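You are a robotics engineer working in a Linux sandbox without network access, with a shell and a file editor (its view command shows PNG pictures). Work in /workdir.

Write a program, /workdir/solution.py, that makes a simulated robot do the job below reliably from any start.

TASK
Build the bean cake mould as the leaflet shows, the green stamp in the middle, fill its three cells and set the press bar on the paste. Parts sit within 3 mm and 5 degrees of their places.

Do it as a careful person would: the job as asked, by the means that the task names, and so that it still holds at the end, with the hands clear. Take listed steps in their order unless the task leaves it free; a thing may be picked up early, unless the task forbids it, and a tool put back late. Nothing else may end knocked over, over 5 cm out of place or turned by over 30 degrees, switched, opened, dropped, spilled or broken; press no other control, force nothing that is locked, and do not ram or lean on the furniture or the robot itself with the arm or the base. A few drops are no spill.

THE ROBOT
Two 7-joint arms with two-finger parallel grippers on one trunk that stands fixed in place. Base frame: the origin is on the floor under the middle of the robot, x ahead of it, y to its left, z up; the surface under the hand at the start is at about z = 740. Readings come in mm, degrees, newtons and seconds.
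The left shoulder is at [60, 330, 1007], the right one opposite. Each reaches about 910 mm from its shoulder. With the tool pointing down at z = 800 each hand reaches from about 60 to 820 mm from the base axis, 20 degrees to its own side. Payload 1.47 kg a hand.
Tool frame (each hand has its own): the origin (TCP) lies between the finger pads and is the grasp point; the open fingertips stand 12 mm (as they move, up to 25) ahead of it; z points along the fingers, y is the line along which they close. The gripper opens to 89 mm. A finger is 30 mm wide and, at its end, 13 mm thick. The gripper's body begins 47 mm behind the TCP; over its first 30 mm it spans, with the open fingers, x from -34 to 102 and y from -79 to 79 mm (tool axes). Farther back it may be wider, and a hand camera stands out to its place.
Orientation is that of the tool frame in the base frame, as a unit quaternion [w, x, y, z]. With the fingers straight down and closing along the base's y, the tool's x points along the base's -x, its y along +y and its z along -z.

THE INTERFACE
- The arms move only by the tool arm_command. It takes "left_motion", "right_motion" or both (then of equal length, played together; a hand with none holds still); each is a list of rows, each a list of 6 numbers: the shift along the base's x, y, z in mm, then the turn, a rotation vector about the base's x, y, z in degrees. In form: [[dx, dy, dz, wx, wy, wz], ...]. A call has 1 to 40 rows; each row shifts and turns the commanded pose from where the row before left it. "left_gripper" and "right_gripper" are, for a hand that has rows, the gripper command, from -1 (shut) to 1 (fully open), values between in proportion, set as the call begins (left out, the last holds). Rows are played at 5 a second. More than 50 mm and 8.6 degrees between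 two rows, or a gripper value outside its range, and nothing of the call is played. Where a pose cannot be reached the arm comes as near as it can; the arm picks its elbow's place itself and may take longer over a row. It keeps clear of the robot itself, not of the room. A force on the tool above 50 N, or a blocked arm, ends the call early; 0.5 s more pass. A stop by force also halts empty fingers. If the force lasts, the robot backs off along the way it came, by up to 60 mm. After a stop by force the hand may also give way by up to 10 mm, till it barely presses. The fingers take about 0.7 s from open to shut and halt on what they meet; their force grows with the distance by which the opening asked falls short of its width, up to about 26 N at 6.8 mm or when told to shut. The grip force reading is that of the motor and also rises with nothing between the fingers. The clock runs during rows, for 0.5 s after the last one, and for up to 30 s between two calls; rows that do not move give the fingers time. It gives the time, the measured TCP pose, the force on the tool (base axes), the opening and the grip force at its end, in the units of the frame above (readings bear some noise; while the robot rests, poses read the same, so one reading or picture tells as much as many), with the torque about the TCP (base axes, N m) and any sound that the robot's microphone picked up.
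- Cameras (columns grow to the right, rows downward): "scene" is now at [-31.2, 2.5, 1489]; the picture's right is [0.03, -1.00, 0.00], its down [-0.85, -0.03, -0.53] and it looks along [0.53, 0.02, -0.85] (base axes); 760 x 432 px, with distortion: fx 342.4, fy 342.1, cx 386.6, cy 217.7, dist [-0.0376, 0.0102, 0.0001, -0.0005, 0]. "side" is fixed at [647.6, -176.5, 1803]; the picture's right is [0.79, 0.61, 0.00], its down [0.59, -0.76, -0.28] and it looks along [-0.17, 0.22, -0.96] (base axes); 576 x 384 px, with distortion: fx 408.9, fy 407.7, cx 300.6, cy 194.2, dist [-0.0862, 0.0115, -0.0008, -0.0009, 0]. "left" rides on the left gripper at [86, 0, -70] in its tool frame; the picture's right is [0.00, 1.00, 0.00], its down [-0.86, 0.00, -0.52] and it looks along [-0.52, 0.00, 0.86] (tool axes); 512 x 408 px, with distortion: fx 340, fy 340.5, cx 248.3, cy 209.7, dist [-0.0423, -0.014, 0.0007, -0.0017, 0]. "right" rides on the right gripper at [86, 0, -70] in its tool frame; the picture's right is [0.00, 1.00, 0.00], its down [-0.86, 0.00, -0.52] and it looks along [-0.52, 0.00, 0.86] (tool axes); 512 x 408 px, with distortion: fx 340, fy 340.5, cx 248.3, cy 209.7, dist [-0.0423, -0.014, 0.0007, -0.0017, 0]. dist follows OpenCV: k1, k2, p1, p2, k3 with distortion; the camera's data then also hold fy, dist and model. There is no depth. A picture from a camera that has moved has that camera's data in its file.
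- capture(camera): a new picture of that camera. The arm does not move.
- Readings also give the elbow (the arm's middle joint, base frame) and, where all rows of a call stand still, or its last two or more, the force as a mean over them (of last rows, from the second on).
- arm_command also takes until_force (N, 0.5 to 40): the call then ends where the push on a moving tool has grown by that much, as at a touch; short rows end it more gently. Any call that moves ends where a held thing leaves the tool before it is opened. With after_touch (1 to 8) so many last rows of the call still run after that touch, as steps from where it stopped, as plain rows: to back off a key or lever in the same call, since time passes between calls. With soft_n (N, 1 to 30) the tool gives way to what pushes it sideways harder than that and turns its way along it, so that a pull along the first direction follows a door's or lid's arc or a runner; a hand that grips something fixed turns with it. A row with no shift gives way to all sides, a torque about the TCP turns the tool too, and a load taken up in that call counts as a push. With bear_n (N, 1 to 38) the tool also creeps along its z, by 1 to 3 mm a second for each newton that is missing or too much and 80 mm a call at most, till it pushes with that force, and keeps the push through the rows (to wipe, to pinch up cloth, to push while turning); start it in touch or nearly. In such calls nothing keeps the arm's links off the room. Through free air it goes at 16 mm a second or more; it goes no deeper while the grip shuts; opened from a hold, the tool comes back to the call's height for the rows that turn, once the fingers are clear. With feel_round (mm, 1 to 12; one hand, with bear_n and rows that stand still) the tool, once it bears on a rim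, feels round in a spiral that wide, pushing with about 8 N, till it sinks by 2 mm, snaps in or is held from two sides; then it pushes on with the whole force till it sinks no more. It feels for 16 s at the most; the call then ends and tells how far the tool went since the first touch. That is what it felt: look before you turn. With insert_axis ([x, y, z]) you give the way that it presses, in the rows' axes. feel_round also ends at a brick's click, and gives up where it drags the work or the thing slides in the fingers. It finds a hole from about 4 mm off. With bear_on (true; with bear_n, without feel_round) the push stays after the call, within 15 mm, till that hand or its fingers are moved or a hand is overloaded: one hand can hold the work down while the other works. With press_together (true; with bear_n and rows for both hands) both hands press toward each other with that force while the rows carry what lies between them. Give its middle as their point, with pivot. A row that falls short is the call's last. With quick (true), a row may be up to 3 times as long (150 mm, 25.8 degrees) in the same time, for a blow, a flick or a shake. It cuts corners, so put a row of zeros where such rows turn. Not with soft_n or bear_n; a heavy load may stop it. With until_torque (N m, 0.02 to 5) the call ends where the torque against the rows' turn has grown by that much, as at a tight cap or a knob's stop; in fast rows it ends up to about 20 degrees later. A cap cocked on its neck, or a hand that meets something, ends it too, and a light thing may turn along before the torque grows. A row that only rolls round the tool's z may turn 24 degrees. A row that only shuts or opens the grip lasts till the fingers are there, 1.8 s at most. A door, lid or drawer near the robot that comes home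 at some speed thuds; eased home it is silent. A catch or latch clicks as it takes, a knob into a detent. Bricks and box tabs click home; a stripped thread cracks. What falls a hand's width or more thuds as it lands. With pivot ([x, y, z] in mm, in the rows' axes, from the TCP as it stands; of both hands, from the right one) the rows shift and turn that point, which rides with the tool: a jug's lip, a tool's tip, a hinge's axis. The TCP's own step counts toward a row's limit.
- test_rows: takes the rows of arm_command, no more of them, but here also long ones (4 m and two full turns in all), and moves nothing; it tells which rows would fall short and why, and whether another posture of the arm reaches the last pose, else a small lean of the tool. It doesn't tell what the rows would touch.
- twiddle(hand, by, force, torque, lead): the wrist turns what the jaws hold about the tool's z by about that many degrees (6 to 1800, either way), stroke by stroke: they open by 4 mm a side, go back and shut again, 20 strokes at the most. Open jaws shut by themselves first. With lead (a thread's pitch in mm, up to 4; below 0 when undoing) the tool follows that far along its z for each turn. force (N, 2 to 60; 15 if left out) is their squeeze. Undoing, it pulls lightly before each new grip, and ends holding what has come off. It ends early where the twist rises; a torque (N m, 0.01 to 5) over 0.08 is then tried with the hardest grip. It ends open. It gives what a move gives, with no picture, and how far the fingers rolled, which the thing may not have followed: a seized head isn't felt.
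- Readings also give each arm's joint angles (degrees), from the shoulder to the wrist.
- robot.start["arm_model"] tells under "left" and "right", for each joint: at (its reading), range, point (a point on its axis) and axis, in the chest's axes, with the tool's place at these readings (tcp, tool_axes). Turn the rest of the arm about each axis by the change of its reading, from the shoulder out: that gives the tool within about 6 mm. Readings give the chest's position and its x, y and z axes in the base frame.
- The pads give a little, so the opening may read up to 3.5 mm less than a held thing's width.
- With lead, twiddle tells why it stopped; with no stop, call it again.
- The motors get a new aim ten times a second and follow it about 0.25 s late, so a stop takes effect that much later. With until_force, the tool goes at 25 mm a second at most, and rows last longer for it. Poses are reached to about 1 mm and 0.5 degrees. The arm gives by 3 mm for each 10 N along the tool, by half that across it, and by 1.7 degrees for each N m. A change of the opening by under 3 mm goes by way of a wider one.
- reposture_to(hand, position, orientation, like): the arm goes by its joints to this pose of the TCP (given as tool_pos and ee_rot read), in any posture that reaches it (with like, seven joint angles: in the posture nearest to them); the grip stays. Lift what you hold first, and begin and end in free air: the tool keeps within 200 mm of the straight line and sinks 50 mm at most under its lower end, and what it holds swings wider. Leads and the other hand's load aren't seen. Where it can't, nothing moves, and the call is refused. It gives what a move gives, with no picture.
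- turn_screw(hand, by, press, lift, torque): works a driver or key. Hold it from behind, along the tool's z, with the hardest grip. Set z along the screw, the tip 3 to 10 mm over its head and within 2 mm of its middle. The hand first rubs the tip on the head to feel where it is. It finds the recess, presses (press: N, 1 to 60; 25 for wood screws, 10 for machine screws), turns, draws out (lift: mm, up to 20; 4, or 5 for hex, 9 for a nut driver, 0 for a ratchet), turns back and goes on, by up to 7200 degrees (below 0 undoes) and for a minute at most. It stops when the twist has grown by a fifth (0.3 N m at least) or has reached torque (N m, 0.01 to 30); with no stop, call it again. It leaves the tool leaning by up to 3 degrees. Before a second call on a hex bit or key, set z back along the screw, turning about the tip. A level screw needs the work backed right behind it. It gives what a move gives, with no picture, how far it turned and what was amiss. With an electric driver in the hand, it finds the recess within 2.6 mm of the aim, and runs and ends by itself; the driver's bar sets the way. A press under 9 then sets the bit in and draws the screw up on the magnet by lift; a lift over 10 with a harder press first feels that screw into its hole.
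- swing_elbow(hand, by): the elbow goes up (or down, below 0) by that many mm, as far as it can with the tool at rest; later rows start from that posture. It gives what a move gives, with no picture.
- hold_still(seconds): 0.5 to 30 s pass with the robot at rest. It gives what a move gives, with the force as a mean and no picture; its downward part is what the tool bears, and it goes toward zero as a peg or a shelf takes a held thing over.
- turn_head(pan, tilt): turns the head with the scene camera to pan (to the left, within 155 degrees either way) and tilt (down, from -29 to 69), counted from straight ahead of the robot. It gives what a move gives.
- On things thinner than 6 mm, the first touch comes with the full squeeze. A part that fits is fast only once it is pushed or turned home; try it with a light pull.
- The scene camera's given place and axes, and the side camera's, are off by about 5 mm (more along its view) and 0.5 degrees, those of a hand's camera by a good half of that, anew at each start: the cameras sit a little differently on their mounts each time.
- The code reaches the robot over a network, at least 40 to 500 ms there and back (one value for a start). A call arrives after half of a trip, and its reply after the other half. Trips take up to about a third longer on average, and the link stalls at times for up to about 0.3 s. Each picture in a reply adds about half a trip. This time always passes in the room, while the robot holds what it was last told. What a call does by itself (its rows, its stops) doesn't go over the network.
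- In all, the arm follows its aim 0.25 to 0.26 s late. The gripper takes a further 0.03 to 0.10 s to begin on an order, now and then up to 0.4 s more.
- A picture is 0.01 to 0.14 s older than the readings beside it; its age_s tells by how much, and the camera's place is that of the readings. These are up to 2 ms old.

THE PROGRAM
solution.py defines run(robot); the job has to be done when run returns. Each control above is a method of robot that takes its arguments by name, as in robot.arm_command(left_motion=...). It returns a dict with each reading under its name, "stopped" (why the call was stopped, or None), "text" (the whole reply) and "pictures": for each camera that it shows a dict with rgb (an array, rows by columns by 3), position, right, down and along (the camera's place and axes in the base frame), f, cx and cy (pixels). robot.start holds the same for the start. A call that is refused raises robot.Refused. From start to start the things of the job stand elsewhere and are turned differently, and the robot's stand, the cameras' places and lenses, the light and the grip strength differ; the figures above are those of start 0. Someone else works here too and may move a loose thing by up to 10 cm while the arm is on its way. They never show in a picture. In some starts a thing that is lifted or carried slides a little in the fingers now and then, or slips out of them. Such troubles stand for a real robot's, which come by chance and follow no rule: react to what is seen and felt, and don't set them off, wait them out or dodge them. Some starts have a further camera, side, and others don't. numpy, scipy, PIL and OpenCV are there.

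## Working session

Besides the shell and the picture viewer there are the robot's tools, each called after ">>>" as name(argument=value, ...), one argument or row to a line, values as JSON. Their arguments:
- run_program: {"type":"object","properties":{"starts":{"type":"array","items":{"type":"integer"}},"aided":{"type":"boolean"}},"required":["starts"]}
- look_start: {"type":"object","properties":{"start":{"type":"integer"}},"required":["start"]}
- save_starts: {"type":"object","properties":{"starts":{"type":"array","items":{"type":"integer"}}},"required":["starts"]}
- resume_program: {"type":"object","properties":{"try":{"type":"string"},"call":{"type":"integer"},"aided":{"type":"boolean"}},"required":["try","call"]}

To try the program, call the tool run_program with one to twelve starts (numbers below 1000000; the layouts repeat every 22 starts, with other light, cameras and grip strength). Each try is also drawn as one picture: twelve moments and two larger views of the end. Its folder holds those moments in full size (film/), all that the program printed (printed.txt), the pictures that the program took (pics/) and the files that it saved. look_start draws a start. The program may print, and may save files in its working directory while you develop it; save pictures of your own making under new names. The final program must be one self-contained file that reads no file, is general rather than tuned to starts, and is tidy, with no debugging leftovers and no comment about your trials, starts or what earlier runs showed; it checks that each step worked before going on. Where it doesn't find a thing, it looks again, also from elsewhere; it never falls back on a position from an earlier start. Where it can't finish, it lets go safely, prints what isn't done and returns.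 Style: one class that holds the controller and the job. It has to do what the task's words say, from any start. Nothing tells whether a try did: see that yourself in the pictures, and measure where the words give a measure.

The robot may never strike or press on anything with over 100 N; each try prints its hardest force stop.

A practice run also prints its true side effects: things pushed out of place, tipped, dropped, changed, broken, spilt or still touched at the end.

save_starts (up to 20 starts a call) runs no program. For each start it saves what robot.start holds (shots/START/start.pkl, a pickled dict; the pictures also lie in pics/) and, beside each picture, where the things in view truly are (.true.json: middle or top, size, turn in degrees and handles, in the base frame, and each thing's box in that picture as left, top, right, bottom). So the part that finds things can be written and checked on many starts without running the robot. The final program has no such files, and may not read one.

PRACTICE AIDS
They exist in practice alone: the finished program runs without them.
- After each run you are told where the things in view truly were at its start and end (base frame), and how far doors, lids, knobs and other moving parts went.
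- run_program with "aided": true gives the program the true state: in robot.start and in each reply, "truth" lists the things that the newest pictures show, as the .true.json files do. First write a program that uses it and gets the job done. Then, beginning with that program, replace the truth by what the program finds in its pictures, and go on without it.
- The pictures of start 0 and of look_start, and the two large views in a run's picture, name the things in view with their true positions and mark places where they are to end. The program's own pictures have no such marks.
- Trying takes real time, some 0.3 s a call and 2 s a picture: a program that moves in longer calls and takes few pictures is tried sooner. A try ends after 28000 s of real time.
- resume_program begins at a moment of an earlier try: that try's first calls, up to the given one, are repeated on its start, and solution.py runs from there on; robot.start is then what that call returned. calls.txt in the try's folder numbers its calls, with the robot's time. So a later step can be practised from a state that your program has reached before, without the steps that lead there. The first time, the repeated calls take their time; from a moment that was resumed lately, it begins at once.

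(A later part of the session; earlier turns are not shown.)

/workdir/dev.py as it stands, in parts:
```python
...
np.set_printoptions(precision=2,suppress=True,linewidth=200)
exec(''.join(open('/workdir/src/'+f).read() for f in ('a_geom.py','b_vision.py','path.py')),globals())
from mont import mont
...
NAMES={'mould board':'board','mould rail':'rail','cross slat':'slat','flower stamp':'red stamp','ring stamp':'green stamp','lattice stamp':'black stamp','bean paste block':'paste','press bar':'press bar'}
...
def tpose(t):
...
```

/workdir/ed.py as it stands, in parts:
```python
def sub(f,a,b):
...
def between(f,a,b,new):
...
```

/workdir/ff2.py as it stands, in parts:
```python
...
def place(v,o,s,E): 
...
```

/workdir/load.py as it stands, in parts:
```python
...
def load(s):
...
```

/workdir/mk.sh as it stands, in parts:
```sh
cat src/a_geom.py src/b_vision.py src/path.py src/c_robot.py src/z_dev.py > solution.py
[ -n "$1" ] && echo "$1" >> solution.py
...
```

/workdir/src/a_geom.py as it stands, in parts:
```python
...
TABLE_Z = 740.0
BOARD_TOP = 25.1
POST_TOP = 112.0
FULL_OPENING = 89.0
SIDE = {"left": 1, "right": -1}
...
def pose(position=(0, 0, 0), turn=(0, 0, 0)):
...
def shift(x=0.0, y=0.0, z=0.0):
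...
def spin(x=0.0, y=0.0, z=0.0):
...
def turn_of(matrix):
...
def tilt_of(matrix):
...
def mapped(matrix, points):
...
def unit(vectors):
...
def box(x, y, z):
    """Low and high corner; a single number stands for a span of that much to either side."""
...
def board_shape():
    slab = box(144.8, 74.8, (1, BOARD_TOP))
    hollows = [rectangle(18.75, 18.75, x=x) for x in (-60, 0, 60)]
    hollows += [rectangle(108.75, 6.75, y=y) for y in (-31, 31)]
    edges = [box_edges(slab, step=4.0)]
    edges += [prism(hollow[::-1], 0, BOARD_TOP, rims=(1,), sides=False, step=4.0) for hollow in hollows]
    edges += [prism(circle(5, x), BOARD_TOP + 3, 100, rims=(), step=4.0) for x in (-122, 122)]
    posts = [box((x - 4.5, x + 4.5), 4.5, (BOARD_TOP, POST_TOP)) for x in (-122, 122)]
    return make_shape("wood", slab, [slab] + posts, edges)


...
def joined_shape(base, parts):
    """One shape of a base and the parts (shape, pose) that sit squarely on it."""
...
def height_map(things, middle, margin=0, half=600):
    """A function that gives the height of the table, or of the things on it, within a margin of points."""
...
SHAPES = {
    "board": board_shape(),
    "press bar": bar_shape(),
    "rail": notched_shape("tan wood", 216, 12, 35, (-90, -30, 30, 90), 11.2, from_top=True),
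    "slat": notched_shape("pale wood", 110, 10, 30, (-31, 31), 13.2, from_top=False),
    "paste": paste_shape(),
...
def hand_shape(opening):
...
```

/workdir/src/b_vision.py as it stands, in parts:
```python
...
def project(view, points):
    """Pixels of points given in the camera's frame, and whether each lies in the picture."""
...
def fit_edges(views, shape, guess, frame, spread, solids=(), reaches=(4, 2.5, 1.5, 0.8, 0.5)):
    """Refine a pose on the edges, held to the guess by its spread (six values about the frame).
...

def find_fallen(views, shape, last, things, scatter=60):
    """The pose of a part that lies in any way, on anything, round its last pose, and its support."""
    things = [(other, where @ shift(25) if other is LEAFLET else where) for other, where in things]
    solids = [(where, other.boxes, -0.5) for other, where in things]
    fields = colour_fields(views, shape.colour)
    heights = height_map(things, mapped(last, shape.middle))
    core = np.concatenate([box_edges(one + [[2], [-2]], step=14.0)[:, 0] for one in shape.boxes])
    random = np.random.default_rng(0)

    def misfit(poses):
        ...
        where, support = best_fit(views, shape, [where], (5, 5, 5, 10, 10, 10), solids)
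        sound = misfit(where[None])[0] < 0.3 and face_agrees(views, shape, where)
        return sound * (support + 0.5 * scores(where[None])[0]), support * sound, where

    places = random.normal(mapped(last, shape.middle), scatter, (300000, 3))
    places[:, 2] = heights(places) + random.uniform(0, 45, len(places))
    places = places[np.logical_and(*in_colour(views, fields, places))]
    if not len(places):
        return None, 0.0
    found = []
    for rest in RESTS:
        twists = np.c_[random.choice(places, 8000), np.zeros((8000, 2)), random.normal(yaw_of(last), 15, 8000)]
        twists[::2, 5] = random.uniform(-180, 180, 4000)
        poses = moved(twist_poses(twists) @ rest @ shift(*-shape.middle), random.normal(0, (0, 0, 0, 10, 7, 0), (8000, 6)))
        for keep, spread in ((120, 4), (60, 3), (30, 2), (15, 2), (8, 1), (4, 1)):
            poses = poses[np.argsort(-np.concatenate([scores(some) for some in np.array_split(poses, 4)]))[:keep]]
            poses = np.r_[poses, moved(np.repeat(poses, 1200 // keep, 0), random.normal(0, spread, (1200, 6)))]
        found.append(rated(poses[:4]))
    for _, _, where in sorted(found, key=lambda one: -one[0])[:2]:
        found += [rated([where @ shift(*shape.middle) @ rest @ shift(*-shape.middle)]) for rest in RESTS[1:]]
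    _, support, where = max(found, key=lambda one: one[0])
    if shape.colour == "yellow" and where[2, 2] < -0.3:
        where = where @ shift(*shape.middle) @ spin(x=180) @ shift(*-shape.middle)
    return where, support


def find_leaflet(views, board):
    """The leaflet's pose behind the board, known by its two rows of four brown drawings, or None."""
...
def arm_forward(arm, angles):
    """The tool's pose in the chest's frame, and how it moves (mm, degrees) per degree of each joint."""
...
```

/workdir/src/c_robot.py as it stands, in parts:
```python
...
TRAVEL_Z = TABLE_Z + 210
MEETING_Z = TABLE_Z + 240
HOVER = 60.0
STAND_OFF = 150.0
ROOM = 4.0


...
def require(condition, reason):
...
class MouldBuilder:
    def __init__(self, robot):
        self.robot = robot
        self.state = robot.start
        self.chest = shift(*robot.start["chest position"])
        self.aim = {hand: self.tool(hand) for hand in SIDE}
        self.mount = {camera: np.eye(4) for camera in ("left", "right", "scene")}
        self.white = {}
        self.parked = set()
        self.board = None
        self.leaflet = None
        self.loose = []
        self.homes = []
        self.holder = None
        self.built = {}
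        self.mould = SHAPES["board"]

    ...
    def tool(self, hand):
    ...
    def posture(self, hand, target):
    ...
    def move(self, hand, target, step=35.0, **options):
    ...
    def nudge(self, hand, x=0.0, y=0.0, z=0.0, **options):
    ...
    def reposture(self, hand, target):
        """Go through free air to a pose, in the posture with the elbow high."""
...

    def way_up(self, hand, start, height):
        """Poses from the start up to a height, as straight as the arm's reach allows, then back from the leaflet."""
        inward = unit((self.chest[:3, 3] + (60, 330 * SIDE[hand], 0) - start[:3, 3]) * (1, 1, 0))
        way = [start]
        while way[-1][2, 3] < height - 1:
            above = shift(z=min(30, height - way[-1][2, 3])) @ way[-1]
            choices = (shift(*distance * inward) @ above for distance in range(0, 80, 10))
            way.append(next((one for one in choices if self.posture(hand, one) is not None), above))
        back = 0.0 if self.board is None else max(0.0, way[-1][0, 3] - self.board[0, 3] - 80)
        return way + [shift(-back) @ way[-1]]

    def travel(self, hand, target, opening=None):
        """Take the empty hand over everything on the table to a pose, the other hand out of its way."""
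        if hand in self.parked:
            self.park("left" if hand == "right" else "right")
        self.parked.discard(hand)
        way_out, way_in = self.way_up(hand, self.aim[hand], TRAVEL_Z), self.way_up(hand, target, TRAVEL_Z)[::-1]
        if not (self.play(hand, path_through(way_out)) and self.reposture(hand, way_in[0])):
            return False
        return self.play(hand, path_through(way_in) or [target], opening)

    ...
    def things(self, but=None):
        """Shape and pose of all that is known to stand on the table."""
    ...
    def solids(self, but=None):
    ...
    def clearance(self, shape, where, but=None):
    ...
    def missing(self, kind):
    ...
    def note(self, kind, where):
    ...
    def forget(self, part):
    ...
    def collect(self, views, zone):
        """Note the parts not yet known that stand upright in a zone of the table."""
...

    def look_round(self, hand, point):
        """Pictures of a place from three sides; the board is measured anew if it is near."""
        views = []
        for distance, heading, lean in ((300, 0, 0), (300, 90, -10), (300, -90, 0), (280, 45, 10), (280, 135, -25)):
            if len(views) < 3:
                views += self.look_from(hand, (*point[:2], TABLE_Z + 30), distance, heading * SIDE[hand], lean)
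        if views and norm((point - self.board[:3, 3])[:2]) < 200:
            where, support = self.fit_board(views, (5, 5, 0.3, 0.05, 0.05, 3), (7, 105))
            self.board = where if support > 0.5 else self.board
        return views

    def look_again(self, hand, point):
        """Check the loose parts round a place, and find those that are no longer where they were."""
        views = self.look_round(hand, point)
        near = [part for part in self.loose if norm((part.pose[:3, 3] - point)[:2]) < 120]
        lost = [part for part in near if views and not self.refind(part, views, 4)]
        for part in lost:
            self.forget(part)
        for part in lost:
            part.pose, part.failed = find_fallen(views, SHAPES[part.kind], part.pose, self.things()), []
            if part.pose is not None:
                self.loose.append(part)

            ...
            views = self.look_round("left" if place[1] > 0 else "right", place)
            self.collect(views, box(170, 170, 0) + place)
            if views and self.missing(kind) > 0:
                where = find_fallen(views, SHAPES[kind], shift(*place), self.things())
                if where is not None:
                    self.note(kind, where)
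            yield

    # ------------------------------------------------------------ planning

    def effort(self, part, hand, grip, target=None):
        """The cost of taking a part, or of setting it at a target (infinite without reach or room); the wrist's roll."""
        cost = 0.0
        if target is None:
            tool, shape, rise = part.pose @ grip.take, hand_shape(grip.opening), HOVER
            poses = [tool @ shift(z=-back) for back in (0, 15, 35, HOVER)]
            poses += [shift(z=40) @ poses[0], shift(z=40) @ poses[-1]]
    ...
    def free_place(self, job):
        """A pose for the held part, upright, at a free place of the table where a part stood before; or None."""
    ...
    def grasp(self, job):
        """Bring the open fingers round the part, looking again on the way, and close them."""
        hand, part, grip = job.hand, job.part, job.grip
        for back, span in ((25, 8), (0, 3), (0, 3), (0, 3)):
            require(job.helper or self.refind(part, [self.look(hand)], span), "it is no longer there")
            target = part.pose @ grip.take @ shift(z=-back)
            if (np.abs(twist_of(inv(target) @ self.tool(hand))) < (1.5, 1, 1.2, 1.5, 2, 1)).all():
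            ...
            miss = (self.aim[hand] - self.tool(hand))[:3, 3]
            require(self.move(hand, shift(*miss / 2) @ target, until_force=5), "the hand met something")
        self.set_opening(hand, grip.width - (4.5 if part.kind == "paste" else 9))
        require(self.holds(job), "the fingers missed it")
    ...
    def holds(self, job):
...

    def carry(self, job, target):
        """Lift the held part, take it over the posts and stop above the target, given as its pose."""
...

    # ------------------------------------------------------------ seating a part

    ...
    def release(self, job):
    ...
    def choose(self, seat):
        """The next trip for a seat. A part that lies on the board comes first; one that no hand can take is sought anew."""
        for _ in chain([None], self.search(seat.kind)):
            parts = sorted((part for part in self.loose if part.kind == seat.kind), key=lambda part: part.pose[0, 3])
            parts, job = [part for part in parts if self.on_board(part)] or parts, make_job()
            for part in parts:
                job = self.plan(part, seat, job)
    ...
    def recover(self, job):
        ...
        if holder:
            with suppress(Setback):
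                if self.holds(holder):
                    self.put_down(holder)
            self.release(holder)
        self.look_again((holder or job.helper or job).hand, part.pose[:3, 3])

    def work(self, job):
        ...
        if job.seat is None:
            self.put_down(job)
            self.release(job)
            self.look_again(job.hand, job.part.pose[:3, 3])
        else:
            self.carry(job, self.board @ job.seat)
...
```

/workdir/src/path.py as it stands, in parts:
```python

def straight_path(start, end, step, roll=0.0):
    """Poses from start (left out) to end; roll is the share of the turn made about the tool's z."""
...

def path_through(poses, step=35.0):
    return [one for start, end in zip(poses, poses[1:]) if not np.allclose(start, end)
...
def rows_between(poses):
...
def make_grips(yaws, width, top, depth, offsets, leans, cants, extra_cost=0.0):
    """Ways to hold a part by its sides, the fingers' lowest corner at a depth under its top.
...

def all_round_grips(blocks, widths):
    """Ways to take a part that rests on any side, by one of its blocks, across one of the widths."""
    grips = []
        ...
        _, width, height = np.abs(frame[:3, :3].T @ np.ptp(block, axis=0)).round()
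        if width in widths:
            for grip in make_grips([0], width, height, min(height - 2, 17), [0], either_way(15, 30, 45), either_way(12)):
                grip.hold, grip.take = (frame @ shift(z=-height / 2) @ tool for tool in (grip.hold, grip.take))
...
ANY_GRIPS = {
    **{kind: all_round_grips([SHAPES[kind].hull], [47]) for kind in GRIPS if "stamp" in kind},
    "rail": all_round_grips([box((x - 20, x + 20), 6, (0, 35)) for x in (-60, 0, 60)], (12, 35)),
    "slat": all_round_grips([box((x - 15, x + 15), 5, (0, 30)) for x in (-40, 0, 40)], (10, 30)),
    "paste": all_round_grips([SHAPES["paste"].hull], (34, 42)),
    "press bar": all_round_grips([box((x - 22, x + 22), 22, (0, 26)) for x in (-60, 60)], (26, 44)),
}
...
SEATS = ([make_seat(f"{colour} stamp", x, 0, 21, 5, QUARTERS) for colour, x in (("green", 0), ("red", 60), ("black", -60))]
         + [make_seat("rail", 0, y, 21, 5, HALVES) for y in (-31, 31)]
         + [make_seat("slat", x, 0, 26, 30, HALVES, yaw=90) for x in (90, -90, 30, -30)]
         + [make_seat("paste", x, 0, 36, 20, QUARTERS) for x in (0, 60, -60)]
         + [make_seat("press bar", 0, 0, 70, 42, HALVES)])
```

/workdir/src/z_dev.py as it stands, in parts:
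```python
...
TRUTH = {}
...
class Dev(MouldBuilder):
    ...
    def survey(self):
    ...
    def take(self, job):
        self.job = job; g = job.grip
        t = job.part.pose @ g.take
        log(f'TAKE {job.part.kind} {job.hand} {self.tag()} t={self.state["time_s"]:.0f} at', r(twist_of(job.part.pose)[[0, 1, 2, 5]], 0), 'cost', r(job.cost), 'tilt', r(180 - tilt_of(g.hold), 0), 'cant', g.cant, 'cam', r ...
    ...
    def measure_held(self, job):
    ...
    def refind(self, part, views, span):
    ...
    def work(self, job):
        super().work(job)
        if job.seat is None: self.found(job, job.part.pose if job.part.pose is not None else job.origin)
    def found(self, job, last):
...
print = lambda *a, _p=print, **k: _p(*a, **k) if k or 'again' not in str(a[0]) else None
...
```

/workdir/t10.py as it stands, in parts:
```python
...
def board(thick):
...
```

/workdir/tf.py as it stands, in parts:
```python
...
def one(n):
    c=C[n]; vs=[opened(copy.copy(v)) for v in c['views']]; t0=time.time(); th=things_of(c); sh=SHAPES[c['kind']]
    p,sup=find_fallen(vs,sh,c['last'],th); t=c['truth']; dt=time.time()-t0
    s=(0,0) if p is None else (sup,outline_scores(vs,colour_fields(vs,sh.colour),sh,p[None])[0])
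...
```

View /workdir/pics/m.png

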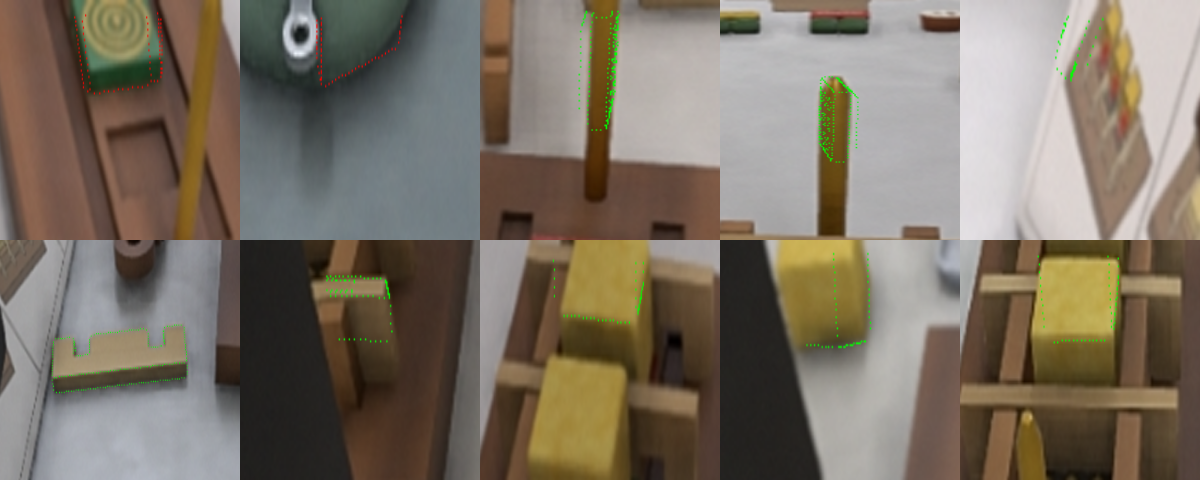

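```bash
cd /workdir && export OMP_NUM_THREADS=1 && cat > e.py <<'E'
from ed import *
sub('b_vision.py','''round its last pose, and its support."""''','''round its last pose; None if it does not show."""''')
sub('b_vision.py','''        return None, 0.0
    found = []''','''        return None
    found = []''')
sub('b_vision.py','''    return where, support


def find_leaflet''','''    return where if support > 0.55 else None


def confirmed(views, shape, where, solids):
    """Whether two of the views each show a part plainly at a pose."""
    def shows(view):
        middle = mapped(inv(view.pose) @ where, shape.middle)
        return project(view, middle)[1] and fit_edges([view], shape, where, where, [0.01] * 6, solids, [0.7])[1] > 0.65
    return sum(map(shows, views)) >= 2


def find_leaflet''')
sub('b_vision.py','scatter=60):','scatter=70):')
# grips
sub('path.py','''def all_round_grips(blocks, widths):
    """Ways to take a part that rests on any side, by one of its blocks, across one of the widths."""''','''def all_round_grips(blocks, axes):
    """Ways to take a part that rests on any side, by one of its blocks, closing along one of its axes."""''')
sub('path.py','''        if width in widths:
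            for grip in make_grips([0], width, height, min(height - 2, 17),''','''        if "xyz"[np.abs(frame[:3, 1]).argmax()] in axes:
            for grip in make_grips([0], width, height, min(height - 2.5, 17),''')
sub('path.py','.hull], [47])','.hull], "xy")')
sub('path.py','(12, 35))','"yz")')
sub('path.py','(10, 30))','"yz")')
sub('path.py','(34, 42))','"xyz")')
sub('path.py','(26, 44))','"yz")')
between('path.py','def straight_path(','def path_through','''def straight_path(start, end, step):
    """Poses from start (left out) to end, no farther apart than a step and 8 degrees."""
    turn, travel = turn_of(inv(start) @ end), end[:3, 3] - start[:3, 3]
    count = int(np.ceil(max(1, norm(travel) / step, norm(turn) / 8)))
    return [shift(*share * travel) @ start @ spin(*share * turn) for share in np.arange(1, count + 1) / count]


''')
between('c_robot.py','    def way_up(','    def travel(','''    def way_up(self, hand, start, height):
        """Poses from the start up to a height, as straight as the arm's reach allows."""
        inward = unit((self.chest[:3, 3] + (60, 330 * SIDE[hand], 0) - start[:3, 3]) * (1, 1, 0))
        way = [start]
        while way[-1][2, 3] < height - 1:
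            above = shift(z=min(30, height - way[-1][2, 3])) @ way[-1]
            choices = (shift(*distance * inward) @ above for distance in range(0, 80, 10))
            way.append(next((one for one in choices if self.posture(hand, one) is not None), above))
        return way

    def back_from_leaflet(self, tool):
        return tool if self.board is None else shift(min(0.0, self.board[0, 3] + 80 - tool[0, 3])) @ tool

''')
sub('c_robot.py','''        way_out, way_in = self.way_up(hand, self.aim[hand], TRAVEL_Z), self.way_up(hand, target, TRAVEL_Z)[::-1]
''','''        ways = [self.way_up(hand, end, TRAVEL_Z) for end in (self.aim[hand], target)]
        way_out, way_in = (way + [self.back_from_leaflet(way[-1])] for way in ways)
        way_in.reverse()
''')
between('c_robot.py','    def carry(','    # ------------------------------------------------------------ seating a part','''    def route(self, hand, points, heights, stations):
        """Poses along the stations (tool poses), as low as the points that ride with the tool allow.

        The tool turns as it would if the joints went straight to the last station's posture.
        """
        arm, now = self.robot.start["arm_model"][hand], np.array(self.state[f"{hand}_joint angles"])
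        goal = self.posture(hand, stations[-1])
        places = np.array([one[:3, 3] for one in stations])
        lengths = np.cumsum([0] + [norm(span) + 1e-6 for span in np.diff(places, axis=0)])
        count = int(max(lengths[-1] / 15, 0 if goal is None else np.abs(goal - now).max() / 6)) + 2
        turn, poses = turn_of(inv(stations[0]) @ stations[-1]), []
        for share in np.linspace(0, 1, count):
            by_joints = goal is not None and 0 < share < 1
            one = arm_forward(arm, now + share * (goal - now))[0] if by_joints else stations[0] @ spin(*share * turn)
            one[:3, 3] = [np.interp(share * lengths[-1], lengths, column) for column in places.T]
            riding = mapped(one, points)
            one[2, 3] += max(0.0, np.max(np.maximum(heights(riding), TABLE_Z + LOW_THINGS) + CARRY_GAP - riding[:, 2]))
            poses.append(one)
        needed = np.array([one[2, 3] for one in poses])
        for index, one in enumerate(poses):
            one[2, 3] = np.max(needed - 14 * np.abs(np.arange(count) - index))
        return poses

    def carry(self, job, target):
        """Lift the held part, take it by the lowest route over the other things and stop above a target pose."""
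        hand, start, end = job.hand, self.aim[job.hand], target @ inv(job.held)
        points = np.r_[mapped(job.held, SHAPES[job.part.kind].points), hand_shape(job.grip.release).points]
        heights = height_map(self.things(), self.board[:3, 3], CARRY_GAP)
        lifted = self.way_up(hand, start, self.route(hand, points, heights, [start, start])[0][2, 3])
        behind_post = self.board @ shift(np.sign((inv(self.board) @ start)[0, 3]) * POST_X, -85, start[2, 3] - TABLE_Z)
        detours = ([], [self.back_from_leaflet(lifted[-1])], [behind_post])
        routes = [self.route(hand, points, heights, [lifted[-1], *detour, end]) for detour in detours]
        route = min(routes, key=lambda poses: sum(one[2, 3] - TABLE_Z for one in poses))
        require(self.play(hand, path_through(lifted + route[:1], 15)) and self.holds(job), "it was not lifted")
        rows = rows_between(route[::-(len(route) // 40 + 1)][::-1])
        if "short" in self.robot.test_rows(**{f"{hand}_motion": rows})["text"]:
            level = max(TABLE_Z + POST_TOP + 120, *(one[2, 3] + 50 for one in route))
            if self.play(hand, path_through(self.way_up(hand, self.aim[hand], level), 15)):
                if self.reposture(hand, shift(z=level - route[-1][2, 3]) @ route[-1]):
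                    route = route[-1:]
        arrived = self.play(hand, path_through([self.aim[hand]] + route, 25))
        require(arrived and self.holds(job), "it was not carried over")

    def put_down(self, job):
        """Take the held part to a free place, upright, or else back to where it was."""
        require(self.holds(job), "it slipped out")
        target = self.free_place(job)
        target = job.origin if target is None else target
        if target is not None:
            self.carry(job, target)
            self.measure_held(job)
            self.move(job.hand, shift(z=10) @ target @ inv(job.held), 15, until_force=4)

    def lower(self, job):
        """Lower the held part until it rests on something."""
        lowest = mapped(self.tool(job.hand) @ job.held, SHAPES[job.part.kind].points)[:, 2].min()
        if self.holds(job):
            self.nudge(job.hand, z=TABLE_Z - 4 - lowest, step=3, until_force=4)

''')
sub('c_robot.py','''HOVER = 60.0
''','''HOVER = 60.0
LOW_THINGS = 40.0
CARRY_GAP = 20
''')
sub('a_geom.py','POST_TOP = 112.0\n','POST_X, POST_TOP = 122.0, 112.0\n')
s=open('src/a_geom.py').read().replace('(-122, 122)','(-POST_X, POST_X)'); open('src/a_geom.py','w').write(s)
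sub('c_robot.py','''            with suppress(Setback):
                if self.holds(holder):
                    self.put_down(holder)
''','''            with suppress(Setback):
                self.put_down(holder)
            self.lower(holder)
''')
sub('c_robot.py','''            self.put_down(job)
            self.release(job)
''','''            self.put_down(job)
            self.lower(job)
            self.release(job)
''')
sub('c_robot.py','''            require(self.move(hand, shift(*miss / 2) @ target, until_force=5), "the hand met something")
''','''            if not self.move(hand, shift(*miss / 2) @ target, until_force=5):
                require(back == 0 and norm((self.tool(hand) - target)[:3, 3]) < 2.2, "the hand met something")
                self.move(hand, self.tool(hand) @ shift(z=-1))
                break
''')
between('c_robot.py','    def look_again(','    # ------------------------------------------------------------ planning','''    def seek(self, kind, last, views):
        """Note a part that lies in any way round a pose; a doubtful find is looked at from above itself."""
        shape = SHAPES[kind]
        for look_closer in (True, False):
            last = find_fallen(views, shape, last, self.things()) if views else None
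            if last is None:
                return
            if confirmed(views, shape, last, self.solids()):
                return self.note(kind, last)
            if look_closer:
                views = self.look_round(mapped(last, shape.middle))

    def look_again(self, point):
        """Check the loose parts round a place, and seek those that are no longer where they were."""
        views = self.look_round(point)
        near = [part for part in self.loose if part.at_risk or norm((part.pose[:3, 3] - point)[:2]) < 120]
        lost = [part for part in near if not self.refind(part, views, 4)] if views else []
        for part in lost:
            self.forget(part)
        for part in lost:
            self.last_seen[part.kind] = part.pose[:3, 3]
            self.seek(part.kind, part.pose, views)

    def search(self, kind):
        """Look for a missing part round its last place, then all over the table; yields after each place."""
        places = [self.board[:3, 3] + (x, y, 0) for x, y in product((0, 200), (300, -300, 0, 480, -480))]
        if kind in self.last_seen:
            places[:0] = [self.last_seen[kind] + (x, y, 0) for x, y in ((130, 0), (0, 140), (0, -140), (-100, 0))]
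        for x, y, _ in places:
            views = self.look_round(np.array([x, y, TABLE_Z]))
            self.collect(views, box(170, 170, 0) + (x, y, TABLE_Z))
            if self.missing(kind) > 0:
                self.seek(kind, shift(x, y, TABLE_Z), views)
            yield

''')
sub('c_robot.py','part.at_risk or ','')
sub('c_robot.py','''    def look_round(self, hand, point):
        """Pictures of a place from three sides; the board is measured anew if it is near."""
        views = []
''','''    def look_round(self, point):
        """Pictures of a place from three sides; the board is measured anew if it is near."""
        hand, views = "left" if point[1] > 0 else "right", []
''')
sub('c_robot.py','self.look_again((holder or job.helper or job).hand, part.pose[:3, 3])','self.look_again(mapped(part.pose, SHAPES[part.kind].middle))')
sub('c_robot.py','self.look_again(job.hand, job.part.pose[:3, 3])','self.look_again(job.part.pose[:3, 3])')
sub('c_robot.py','''        self.homes = []
''','''        self.homes = []
        self.last_seen = {}
''')
# a missing part of the kind is sought before the work goes on
sub('c_robot.py','''        for _ in chain([None], self.search(seat.kind)):
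            parts =''','''        for _ in chain([None], self.search(seat.kind)):
            if self.missing(seat.kind) > 0:
                continue
            parts =''')
# dev
between('z_dev.py','''        p = job.part.pose; T = \'\'''','''        if TRUTH.get''','''        mine = [q for q in self.loose if q is job.part or (q.kind == job.part.kind and not any(q is o for o in self.before))]
        p = mine[0].pose if mine else None; T = ''
''')
sub('z_dev.py','if q is not job.part and q.pose is not None)','if not any(q is m for m in mine))')
sub('z_dev.py','''        super().work(job)
''','''        self.before = list(self.loose)
        super().work(job)
''')
sub('z_dev.py','job.part.pose if job.part.pose is not None else job.origin','job.part.pose')
sub('z_dev.py','(6, 32)','(4, 26)')
E
python3 e.py; sed -i "s/p,sup=find_fallen(vs,sh,c\['last'\],th);/p=find_fallen(vs,sh,c['last'],th); sup=p is not None and confirmed(vs,sh,p,[(w,o.boxes,-20 if o is LEAFLET else .5) for o,w in th]);/" tf.py; cat > t20.py <<'E'
from dev import *
exec(open('src/c_robot.py').read(),globals())
class R:
    def test_rows(s,**k): return {'text':''}
for s in map(int,sys.argv[1:]):
    r=R(); r.start=dict(load.load(s)); b=MouldBuilder(r)
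    views,T,_=survey(s)
    tb=tpose([t for t in T if t['name']=='mould board'][0])
    b.board=tb if tb[1,0]>0 else tb@spin(z=180)
    b.leaflet=tpose([t for t in T if t['name']=='leaflet'][0])@spin(z=90)@shift(-96.5-6)
    for t in T:
        k=NAMES.get(t['name'])
        if k and k!='board' and not any(norm(tpose(t)[:2,3]-p.pose[:2,3])<3 for p in b.loose): b.note(k,tpose(t))
    b.holds=lambda j:True
    for i,seat in enumerate(SEATS):
        job=b.choose(seat); p=job.part; h=job.hand; b.forget(p); P=[]
        b.aim[h]=p.pose@job.grip.take; b.state[h+'_joint angles']=b.posture(h,b.aim[h])
        def play(hand,path): P.extend(path); b.aim[h]=path[-1]; return True
        b.play=play; t0=time.time(); b.carry(job,b.board@job.seat); t0=time.time()-t0
        low=[mapped(t@job.held,SHAPES[p.kind].points)[:,2].min()-740 for t in P]
        cl=min(min(b.clearance(SHAPES[p.kind],t@job.held),b.clearance(hand_shape(job.grip.release),t)) for t in P[3:])
        print(s,p.kind[:5],len(P),f'{t0:.1f}s clear {cl:.0f} tilt {max(180-tilt_of(t) for t in P):.0f} noik {sum(b.posture(h,t) is None for t in P)}',*np.round(low[::3]).astype(int),round(low[-1]),flush=True)
        b.built[i]=seat.pose; b.mould=joined_shape(SHAPES['board'],[(SHAPES[SEATS[i].kind],w) for i,w in b.built.items()])
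E
(python3 t20.py 8 > o1.txt 2>&1 & python3 t20.py 13 > o2.txt 2>&1; wait); cat o1.txt; tail -3 o2.txt
```

```text
8 green 21 0.3s clear 20 tilt 0 noik 1 15 60 95 132 132 123 92 64
8 red s 34 0.3s clear 23 tilt 0 noik 0 15 60 60 60 60 60 75 75 60 60 60 60 60
8 black 28 0.3s clear 20 tilt 0 noik 1 10 45 60 60 60 62 104 132 132 113 113
8 rail 32 0.3s clear 23 tilt 0 noik 0 14 60 60 60 60 60 60 60 60 60 60 60
8 rail 25 0.3s clear 21 tilt 0 noik 0 14 60 60 60 69 111 97 60 60 60
8 slat 25 0.2s clear 20 tilt 24 noik 0 15 60 60 60 60 90 132 132 118 118
8 slat 29 0.4s clear 20 tilt 24 noik 0 15 60 60 60 72 73 73 74 75 112 118
8 slat 19 0.4s clear 20 tilt 0 noik 2 15 60 60 76 76 76 76 76
8 slat 39 0.4s clear 20 tilt 18 noik 0 15 60 60 60 60 60 60 60 60 75 75 76 76 76
8 paste 35 0.2s clear 20 tilt 0 noik 0 15 60 60 60 60 60 60 60 76 76 76 76 76
8 paste 34 0.3s clear 18 tilt 0 noik 0 15 60 96 89 83 76 69 76 76 90 90 90 90
8 paste 34 0.4s clear 22 tilt 16 noik 0 15 60 99 126 84 60 60 60 60 90 132 90 90
8 press 17 0.3s clear 20 tilt 10 noik 0 15 60 60 76 106 120 120
13 paste 34 0.3s clear 20 tilt 16 noik 0 15 60 60 60 60 60 62 76 76 90 90 90 90
13 paste 18 0.2s clear 24 tilt 8 noik 0 15 60 60 75 117 132 104
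13 press 16 0.3s clear 20 tilt 21 noik 0 14 59 60 77 120 120 120
```

```bash
cd /workdir && ls && wc -l src/* && cat mk.sh && cat src/a_geom.py
```

```text
__pycache__
brief.txt
calib8.npy
calib_all.pkl
cases.pkl
chk.py
col.py
col2.py
dev.py
e.py
ed.py
fb.py
ff.py
ff2.py
fp.py
fs.py
fs2.py
lg.sh
load.py
mk.sh
mkcases.py
mont.py
o1.txt
o2.txt
off.py
overview.txt
pics
plot.py
runs
shots
show.py
sm.py
solution.py
src
src_bak1
src_bak2
start0
t1.py
t10.py
t11.py
t12.py
t13.py
t14.py
t15.py
t16.py
t17.py
t18.py
t19.py
t2.py
t20.py
t3.py
t4.py
t5.py
t6.py
t7.py
t8.py
t9.py
tf.py
tf2.py
tf3.py
tv.py
v1.py
x1.py
xbase.py
  271 src/a_geom.py
  433 src/b_vision.py
  696 src/c_robot.py
  103 src/path.py
  157 src/z_dev.py
 1660 total
cat src/a_geom.py src/b_vision.py src/path.py src/c_robot.py src/z_dev.py > solution.py
[ -n "$1" ] && echo "$1" >> solution.py
python3 -m py_compile solution.py
"""Builds the bean cake mould: stamps, rails, cross slats, paste blocks, press bar.

Each part is found by fitting a model of its edges to the hand cameras' pictures. A held part and
the board are measured in one picture, the part is lowered under a force guard, and its seat is
checked before the next part is taken. Lengths are in mm, angles in degrees, poses are 4 x 4.
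"""
from contextlib import suppress
from functools import lru_cache
from itertools import chain, product
from types import SimpleNamespace

import cv2
import numpy as np
from numpy.linalg import inv, norm
from scipy.optimize import least_squares
from scipy.spatial.transform import Rotation

TABLE_Z = 740.0
BOARD_TOP = 25.1
POST_X, POST_TOP = 122.0, 112.0
FULL_OPENING = 89.0
SIDE = {"left": 1, "right": -1}


# ---------------------------------------------------------------- poses and boxes

def pose(position=(0, 0, 0), turn=(0, 0, 0)):
    matrix = np.eye(4)
    matrix[:3, :3] = Rotation.from_rotvec(turn, degrees=True).as_matrix()
    matrix[:3, 3] = position
    return matrix


def shift(x=0.0, y=0.0, z=0.0):
    return pose((x, y, z))


def spin(x=0.0, y=0.0, z=0.0):
    return pose(turn=(x, y, z))


def turn_of(matrix):
    return Rotation.from_matrix(matrix[:3, :3]).as_rotvec(degrees=True)


def twist_of(matrix):
    return np.r_[matrix[:3, 3], turn_of(matrix)]


def yaw_of(matrix):
    return np.degrees(np.arctan2(matrix[1, 0], matrix[0, 0]))


def tilt_of(matrix):
    return np.degrees(np.arccos(np.clip(matrix[2, 2], -1, 1)))


def mapped(matrix, points):
    return np.asarray(points) @ matrix[:3, :3].T + matrix[:3, 3]


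def unit(vectors):
    return vectors / np.maximum(norm(vectors, axis=-1, keepdims=True), 1e-9)


def tool_pose(position, heading=0.0, lean=0.0):
    """Fingers down, the camera looking towards the heading, the tips leaning that way."""
    return pose(position) @ spin(z=heading) @ spin(y=180 - lean)


def box(x, y, z):
    """Low and high corner; a single number stands for a span of that much to either side."""
    return np.array([(-s, s) if np.isscalar(s) else sorted(s) for s in (x, y, z)], float).T


def corners(boxes):
    return np.array([corner for one in boxes for corner in product(*one.T)])


def box_distance(boxes, points):
    """The least distance of the points from the boxes, below zero inside."""
    beyond = np.maximum(boxes[:, 0] - points[:, None], points[:, None] - boxes[:, 1])
    return np.min(norm(np.maximum(beyond, 0), axis=2) + np.minimum(beyond.max(2), 0), initial=np.inf)


def hidden(boxes, points, eye, margin):
    """For each point, whether one of the boxes, grown by the margin, stands between it and the eye."""
    ray = np.where(np.abs(eye - points) < 1e-9, 1e-9, eye - points)[:, None]
    low = (boxes[:, 0] - margin - points[:, None]) / ray
    high = (boxes[:, 1] + margin - points[:, None]) / ray
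    enter, leave = np.minimum(low, high).max(2), np.maximum(low, high).min(2)
    return ((leave > enter) & (leave > 0) & (enter < 1)).any(1)


# ---------------------------------------------------------------- shapes

def rectangle(half_x, half_y, x=0.0, y=0.0):
    return np.array([(-half_x, -half_y), (half_x, -half_y), (half_x, half_y), (-half_x, half_y)]) + (x, y)


def circle(radius, x):
    angles = np.radians(np.arange(0, 360, 15))
    return np.c_[x + radius * np.cos(angles), radius * np.sin(angles)]


def prism(outline, low, high, radius=0.0, rims=(0, 1), sides=True, step=3.0):
    """Samples on the edges of an outline (anticlockwise; clockwise for a hole) drawn out along z.

    A sample is a row of five vectors: point, tangent, both faces' normals, and the edge's radius.
    """
    def spaced(length):
        count = max(1, int((length - 2 * radius) / step))
        return radius + (length - 2 * radius) * (np.arange(count) + 0.8) / (count + 0.6)

    points = np.c_[outline, np.zeros(len(outline))]
    spans = np.roll(points, -1, 0) - points
    up = np.array([0.0, 0.0, 1.0])
    normals = np.cross(unit(spans), up)
    rows = []
    for point, span, normal, before in zip(points, spans, normals, np.roll(normals, 1, 0)):
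        for rim, along in product(rims, spaced(norm(span))):
            place = point + along * unit(span) + (low, high)[rim] * up
            rows.append([place, unit(span), normal, (2 * rim - 1) * up, [radius] * 3])
        if sides and np.cross(before, normal)[2] > 0:
            rounding = [radius if abs(before @ normal) < 0.1 else 0.0] * 3
            rows += [[point + (low + z) * up, up, before, normal, rounding] for z in spaced(high - low)]
    return np.array(rows)


def box_edges(one, radius=0.0, step=3.0):
    outline = rectangle(*(one[1, :2] - one[0, :2]) / 2, *one[:, :2].mean(0))
    return prism(outline, *one[:, 2], radius, step=step)


def make_shape(colour, hull, boxes, edges):
    """The hull serves the coarse search, the edges the fine fit, the boxes hiding and clearance."""
    edges = np.concatenate(edges)
    step = np.clip(np.ptp(hull, axis=0).max() / 10, 7, 20)
    return SimpleNamespace(colour=colour, hull=hull, boxes=np.array(boxes), edges=edges,
                           outline=box_edges(hull, step=step), middle=hull.mean(0),
                           points=np.r_[edges[::2, 0], corners(boxes)])


def notched_shape(colour, length, thickness, height, notches, width, from_top):
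    depth, chamfer = 15.3, 1.5
    outline = [(-length / 2, 0), (length / 2, 0), (length / 2, height)]
    for x in sorted(notches, reverse=True):
        side = [(width / 2 + chamfer, height), (width / 2, height - chamfer), (width / 2, height - depth)]
        outline += [(x + u, z) for u, z in side] + [(x - u, z) for u, z in side[::-1]]
    outline.append((-length / 2, height))
    ends = [-length / 2] + [x + s * width / 2 for x in sorted(notches) for s in (-1, 1)] + [length / 2]
    back, teeth = (0, height - depth), (height - depth, height)
    if not from_top:
        outline = [(x, height - z) for x, z in outline[::-1]]
        back, teeth = (depth, height), (0, depth)
    boxes = [box(length / 2, thickness / 2, back)]
    boxes += [box(span, thickness / 2, teeth) for span in zip(ends[::2], ends[1::2])]
    edges = prism(outline, -thickness / 2, thickness / 2, 0.6, step=2.0)[:, :, [0, 2, 1]]
    return make_shape(colour, box(length / 2, thickness / 2, (0, height)), boxes, [edges])


def board_shape():
    slab = box(144.8, 74.8, (1, BOARD_TOP))
    hollows = [rectangle(18.75, 18.75, x=x) for x in (-60, 0, 60)]
    hollows += [rectangle(108.75, 6.75, y=y) for y in (-31, 31)]
    edges = [box_edges(slab, step=4.0)]
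    edges += [prism(hollow[::-1], 0, BOARD_TOP, rims=(1,), sides=False, step=4.0) for hollow in hollows]
    edges += [prism(circle(5, x), BOARD_TOP + 3, 100, rims=(), step=4.0) for x in (-POST_X, POST_X)]
    posts = [box((x - 4.5, x + 4.5), 4.5, (BOARD_TOP, POST_TOP)) for x in (-POST_X, POST_X)]
    return make_shape("wood", slab, [slab] + posts, edges)


def stamp_shape(colour):
    plate = box(23.5, 23.5, (5, 14))
    edges = [box_edges(plate, 0.8, step=2.0), prism(rectangle(18, 18), 0, 5, rims=(0,), sides=False)]
    if colour == "black":
        diamond = 5.6 * np.array([(1, 0), (0, 1), (-1, 0), (0, -1)])
        places = product((-13.6, 0, 13.6), repeat=2)
        edges += [prism(diamond + place, 14, 14.9, rims=(1,), sides=False) for place in places]
    return make_shape(colour, plate, [plate, box(18, 18, (0, 5))], edges)


def paste_shape():
    block = box(20.9, 20.9, (0, 33.8))
    return make_shape("yellow", block, [block], [box_edges(block, 2.8, step=2.0)])


def bar_shape():
    beam, handle = box(108, 22, (12, 26)), box(40, 11, (16, 50))
    pads = [box((x - 22, x + 22), 22, (0, 12)) for x in (-60, 0, 60)]
    edges = [box_edges(beam, 2.0), box_edges(handle, 5.0)] + [box_edges(pad, 0.5) for pad in pads]
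    edges += [prism(circle(18, x), 12, 26) for x in (-POST_X, POST_X)]
    edges += [prism(circle(7.4, x)[::-1], 12, 26, rims=(1,), sides=False) for x in (-POST_X, POST_X)]
    eyes = [box((x - 15, x + 15), 15, (12, 26)) for x in (-POST_X, POST_X)]
    return make_shape("wood", box(138, 21, (10, 26)), [beam, handle] + pads + eyes, edges)


def joined_shape(base, parts):
    """One shape of a base and the parts (shape, pose) that sit squarely on it."""
    boxes, edges = list(base.boxes), [base.edges]
    for shape, where in parts:
        moved = [mapped(where, corners([one])) for one in shape.boxes]
        boxes += [np.sort(points, 0).reshape(2, 4, 3).mean(1) for points in moved]
        turned = shape.edges[:, :4] @ where[:3, :3].T
        turned[:, 0] += where[:3, 3]
        edges.append(np.concatenate([turned, shape.edges[:, 4:]], 1))
    return make_shape(base.colour, base.hull, boxes, edges)


def solid_shape(boxes, step):
    hull = np.array([boxes[:, 0].min(0), boxes[:, 1].max(0)])
    return make_shape(None, hull, boxes, [box_edges(one, step=step) for one in boxes])


def gap_between(shape, where, other, other_where):
    """The least distance between two shapes, below zero where they overlap; 40 at most."""
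    gap = 40.0
    for first, second, relative in ((shape, other, inv(where) @ other_where), (other, shape, inv(other_where) @ where)):
        points = mapped(relative, second.points)
        near = ((points > first.boxes[:, 0].min(0) - gap) & (points < first.boxes[:, 1].max(0) + gap)).all(1)
        gap = min(gap, box_distance(first.boxes, points[near]))
    return gap


def height_map(things, middle, margin=0, half=600):
    """A function that gives the height of the table, or of the things on it, within a margin of points."""
    grid, origin = np.full((2 * half, 2 * half), TABLE_Z, np.float32), middle[:2] - half
    blocks = [mapped(where, corners([one])) for shape, where in things for one in shape.boxes]
    for block in sorted(blocks, key=lambda points: points[:, 2].max()):
        cv2.fillConvexPoly(grid, cv2.convexHull((block[:, :2] - origin).astype(np.int32)), block[:, 2].max())
    grid = cv2.dilate(grid, cv2.getStructuringElement(cv2.MORPH_ELLIPSE, (2 * margin + 1,) * 2))

    def heights(points):
        cells = np.clip(points[..., :2] - origin, 0, 2 * half - 1).astype(np.int32)
        return grid[cells[..., 1], cells[..., 0]]
    return heights


RESTS = [spin(), spin(x=90), spin(x=-90), spin(x=180), spin(y=90), spin(y=-90)]
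SHAPES = {
    "board": board_shape(),
    "press bar": bar_shape(),
    "rail": notched_shape("tan wood", 216, 12, 35, (-90, -30, 30, 90), 11.2, from_top=True),
    "slat": notched_shape("pale wood", 110, 10, 30, (-31, 31), 13.2, from_top=False),
    "paste": paste_shape(),
    "green stamp": stamp_shape("green"),
    "red stamp": stamp_shape("red"),
    "black stamp": stamp_shape("black"),
}
LEAFLET_SLOPE = 26.0
LEAFLET = solid_shape(np.array([box((z * np.tan(np.radians(LEAFLET_SLOPE)) - 8, 200), 218, (z, z + 30))
                                for z in range(0, 265, 30)]), 20.0)


def tip_reach(opening):
    """How far the fingertips stand ahead of the TCP: they ride on a parallelogram of 55 mm links."""
    return np.sqrt(55 ** 2 - (opening / 2 - 9) ** 2) - 30


def finger_boxes(opening):
    tip, inner = tip_reach(opening), opening / 2
    layers = [(15, 0, 7, 0, 44), (9, 7, 14, 3, 44), (16, 2, 19, 37, 75), (14, 19, 32, 48, 75)]
    return np.array([box(half, (s * (inner + near), s * (inner + far)), (tip - front, tip - back))
                     for half, near, far, front, back in layers for s in (-1, 1)])


@lru_cache
def hand_shape(opening):
    body = [box(30, 50, (-85, -46)), box((-56, 40), 52, (-160, -85)), box(9, 79, (-90, -44)),
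            box((70, 104), 16, (-100, -59)), box((40, 90), 8, (-135, -80)), box(48, 48, (-290, -160))]
    return solid_shape(np.r_[finger_boxes(opening), body], 6.0)
```

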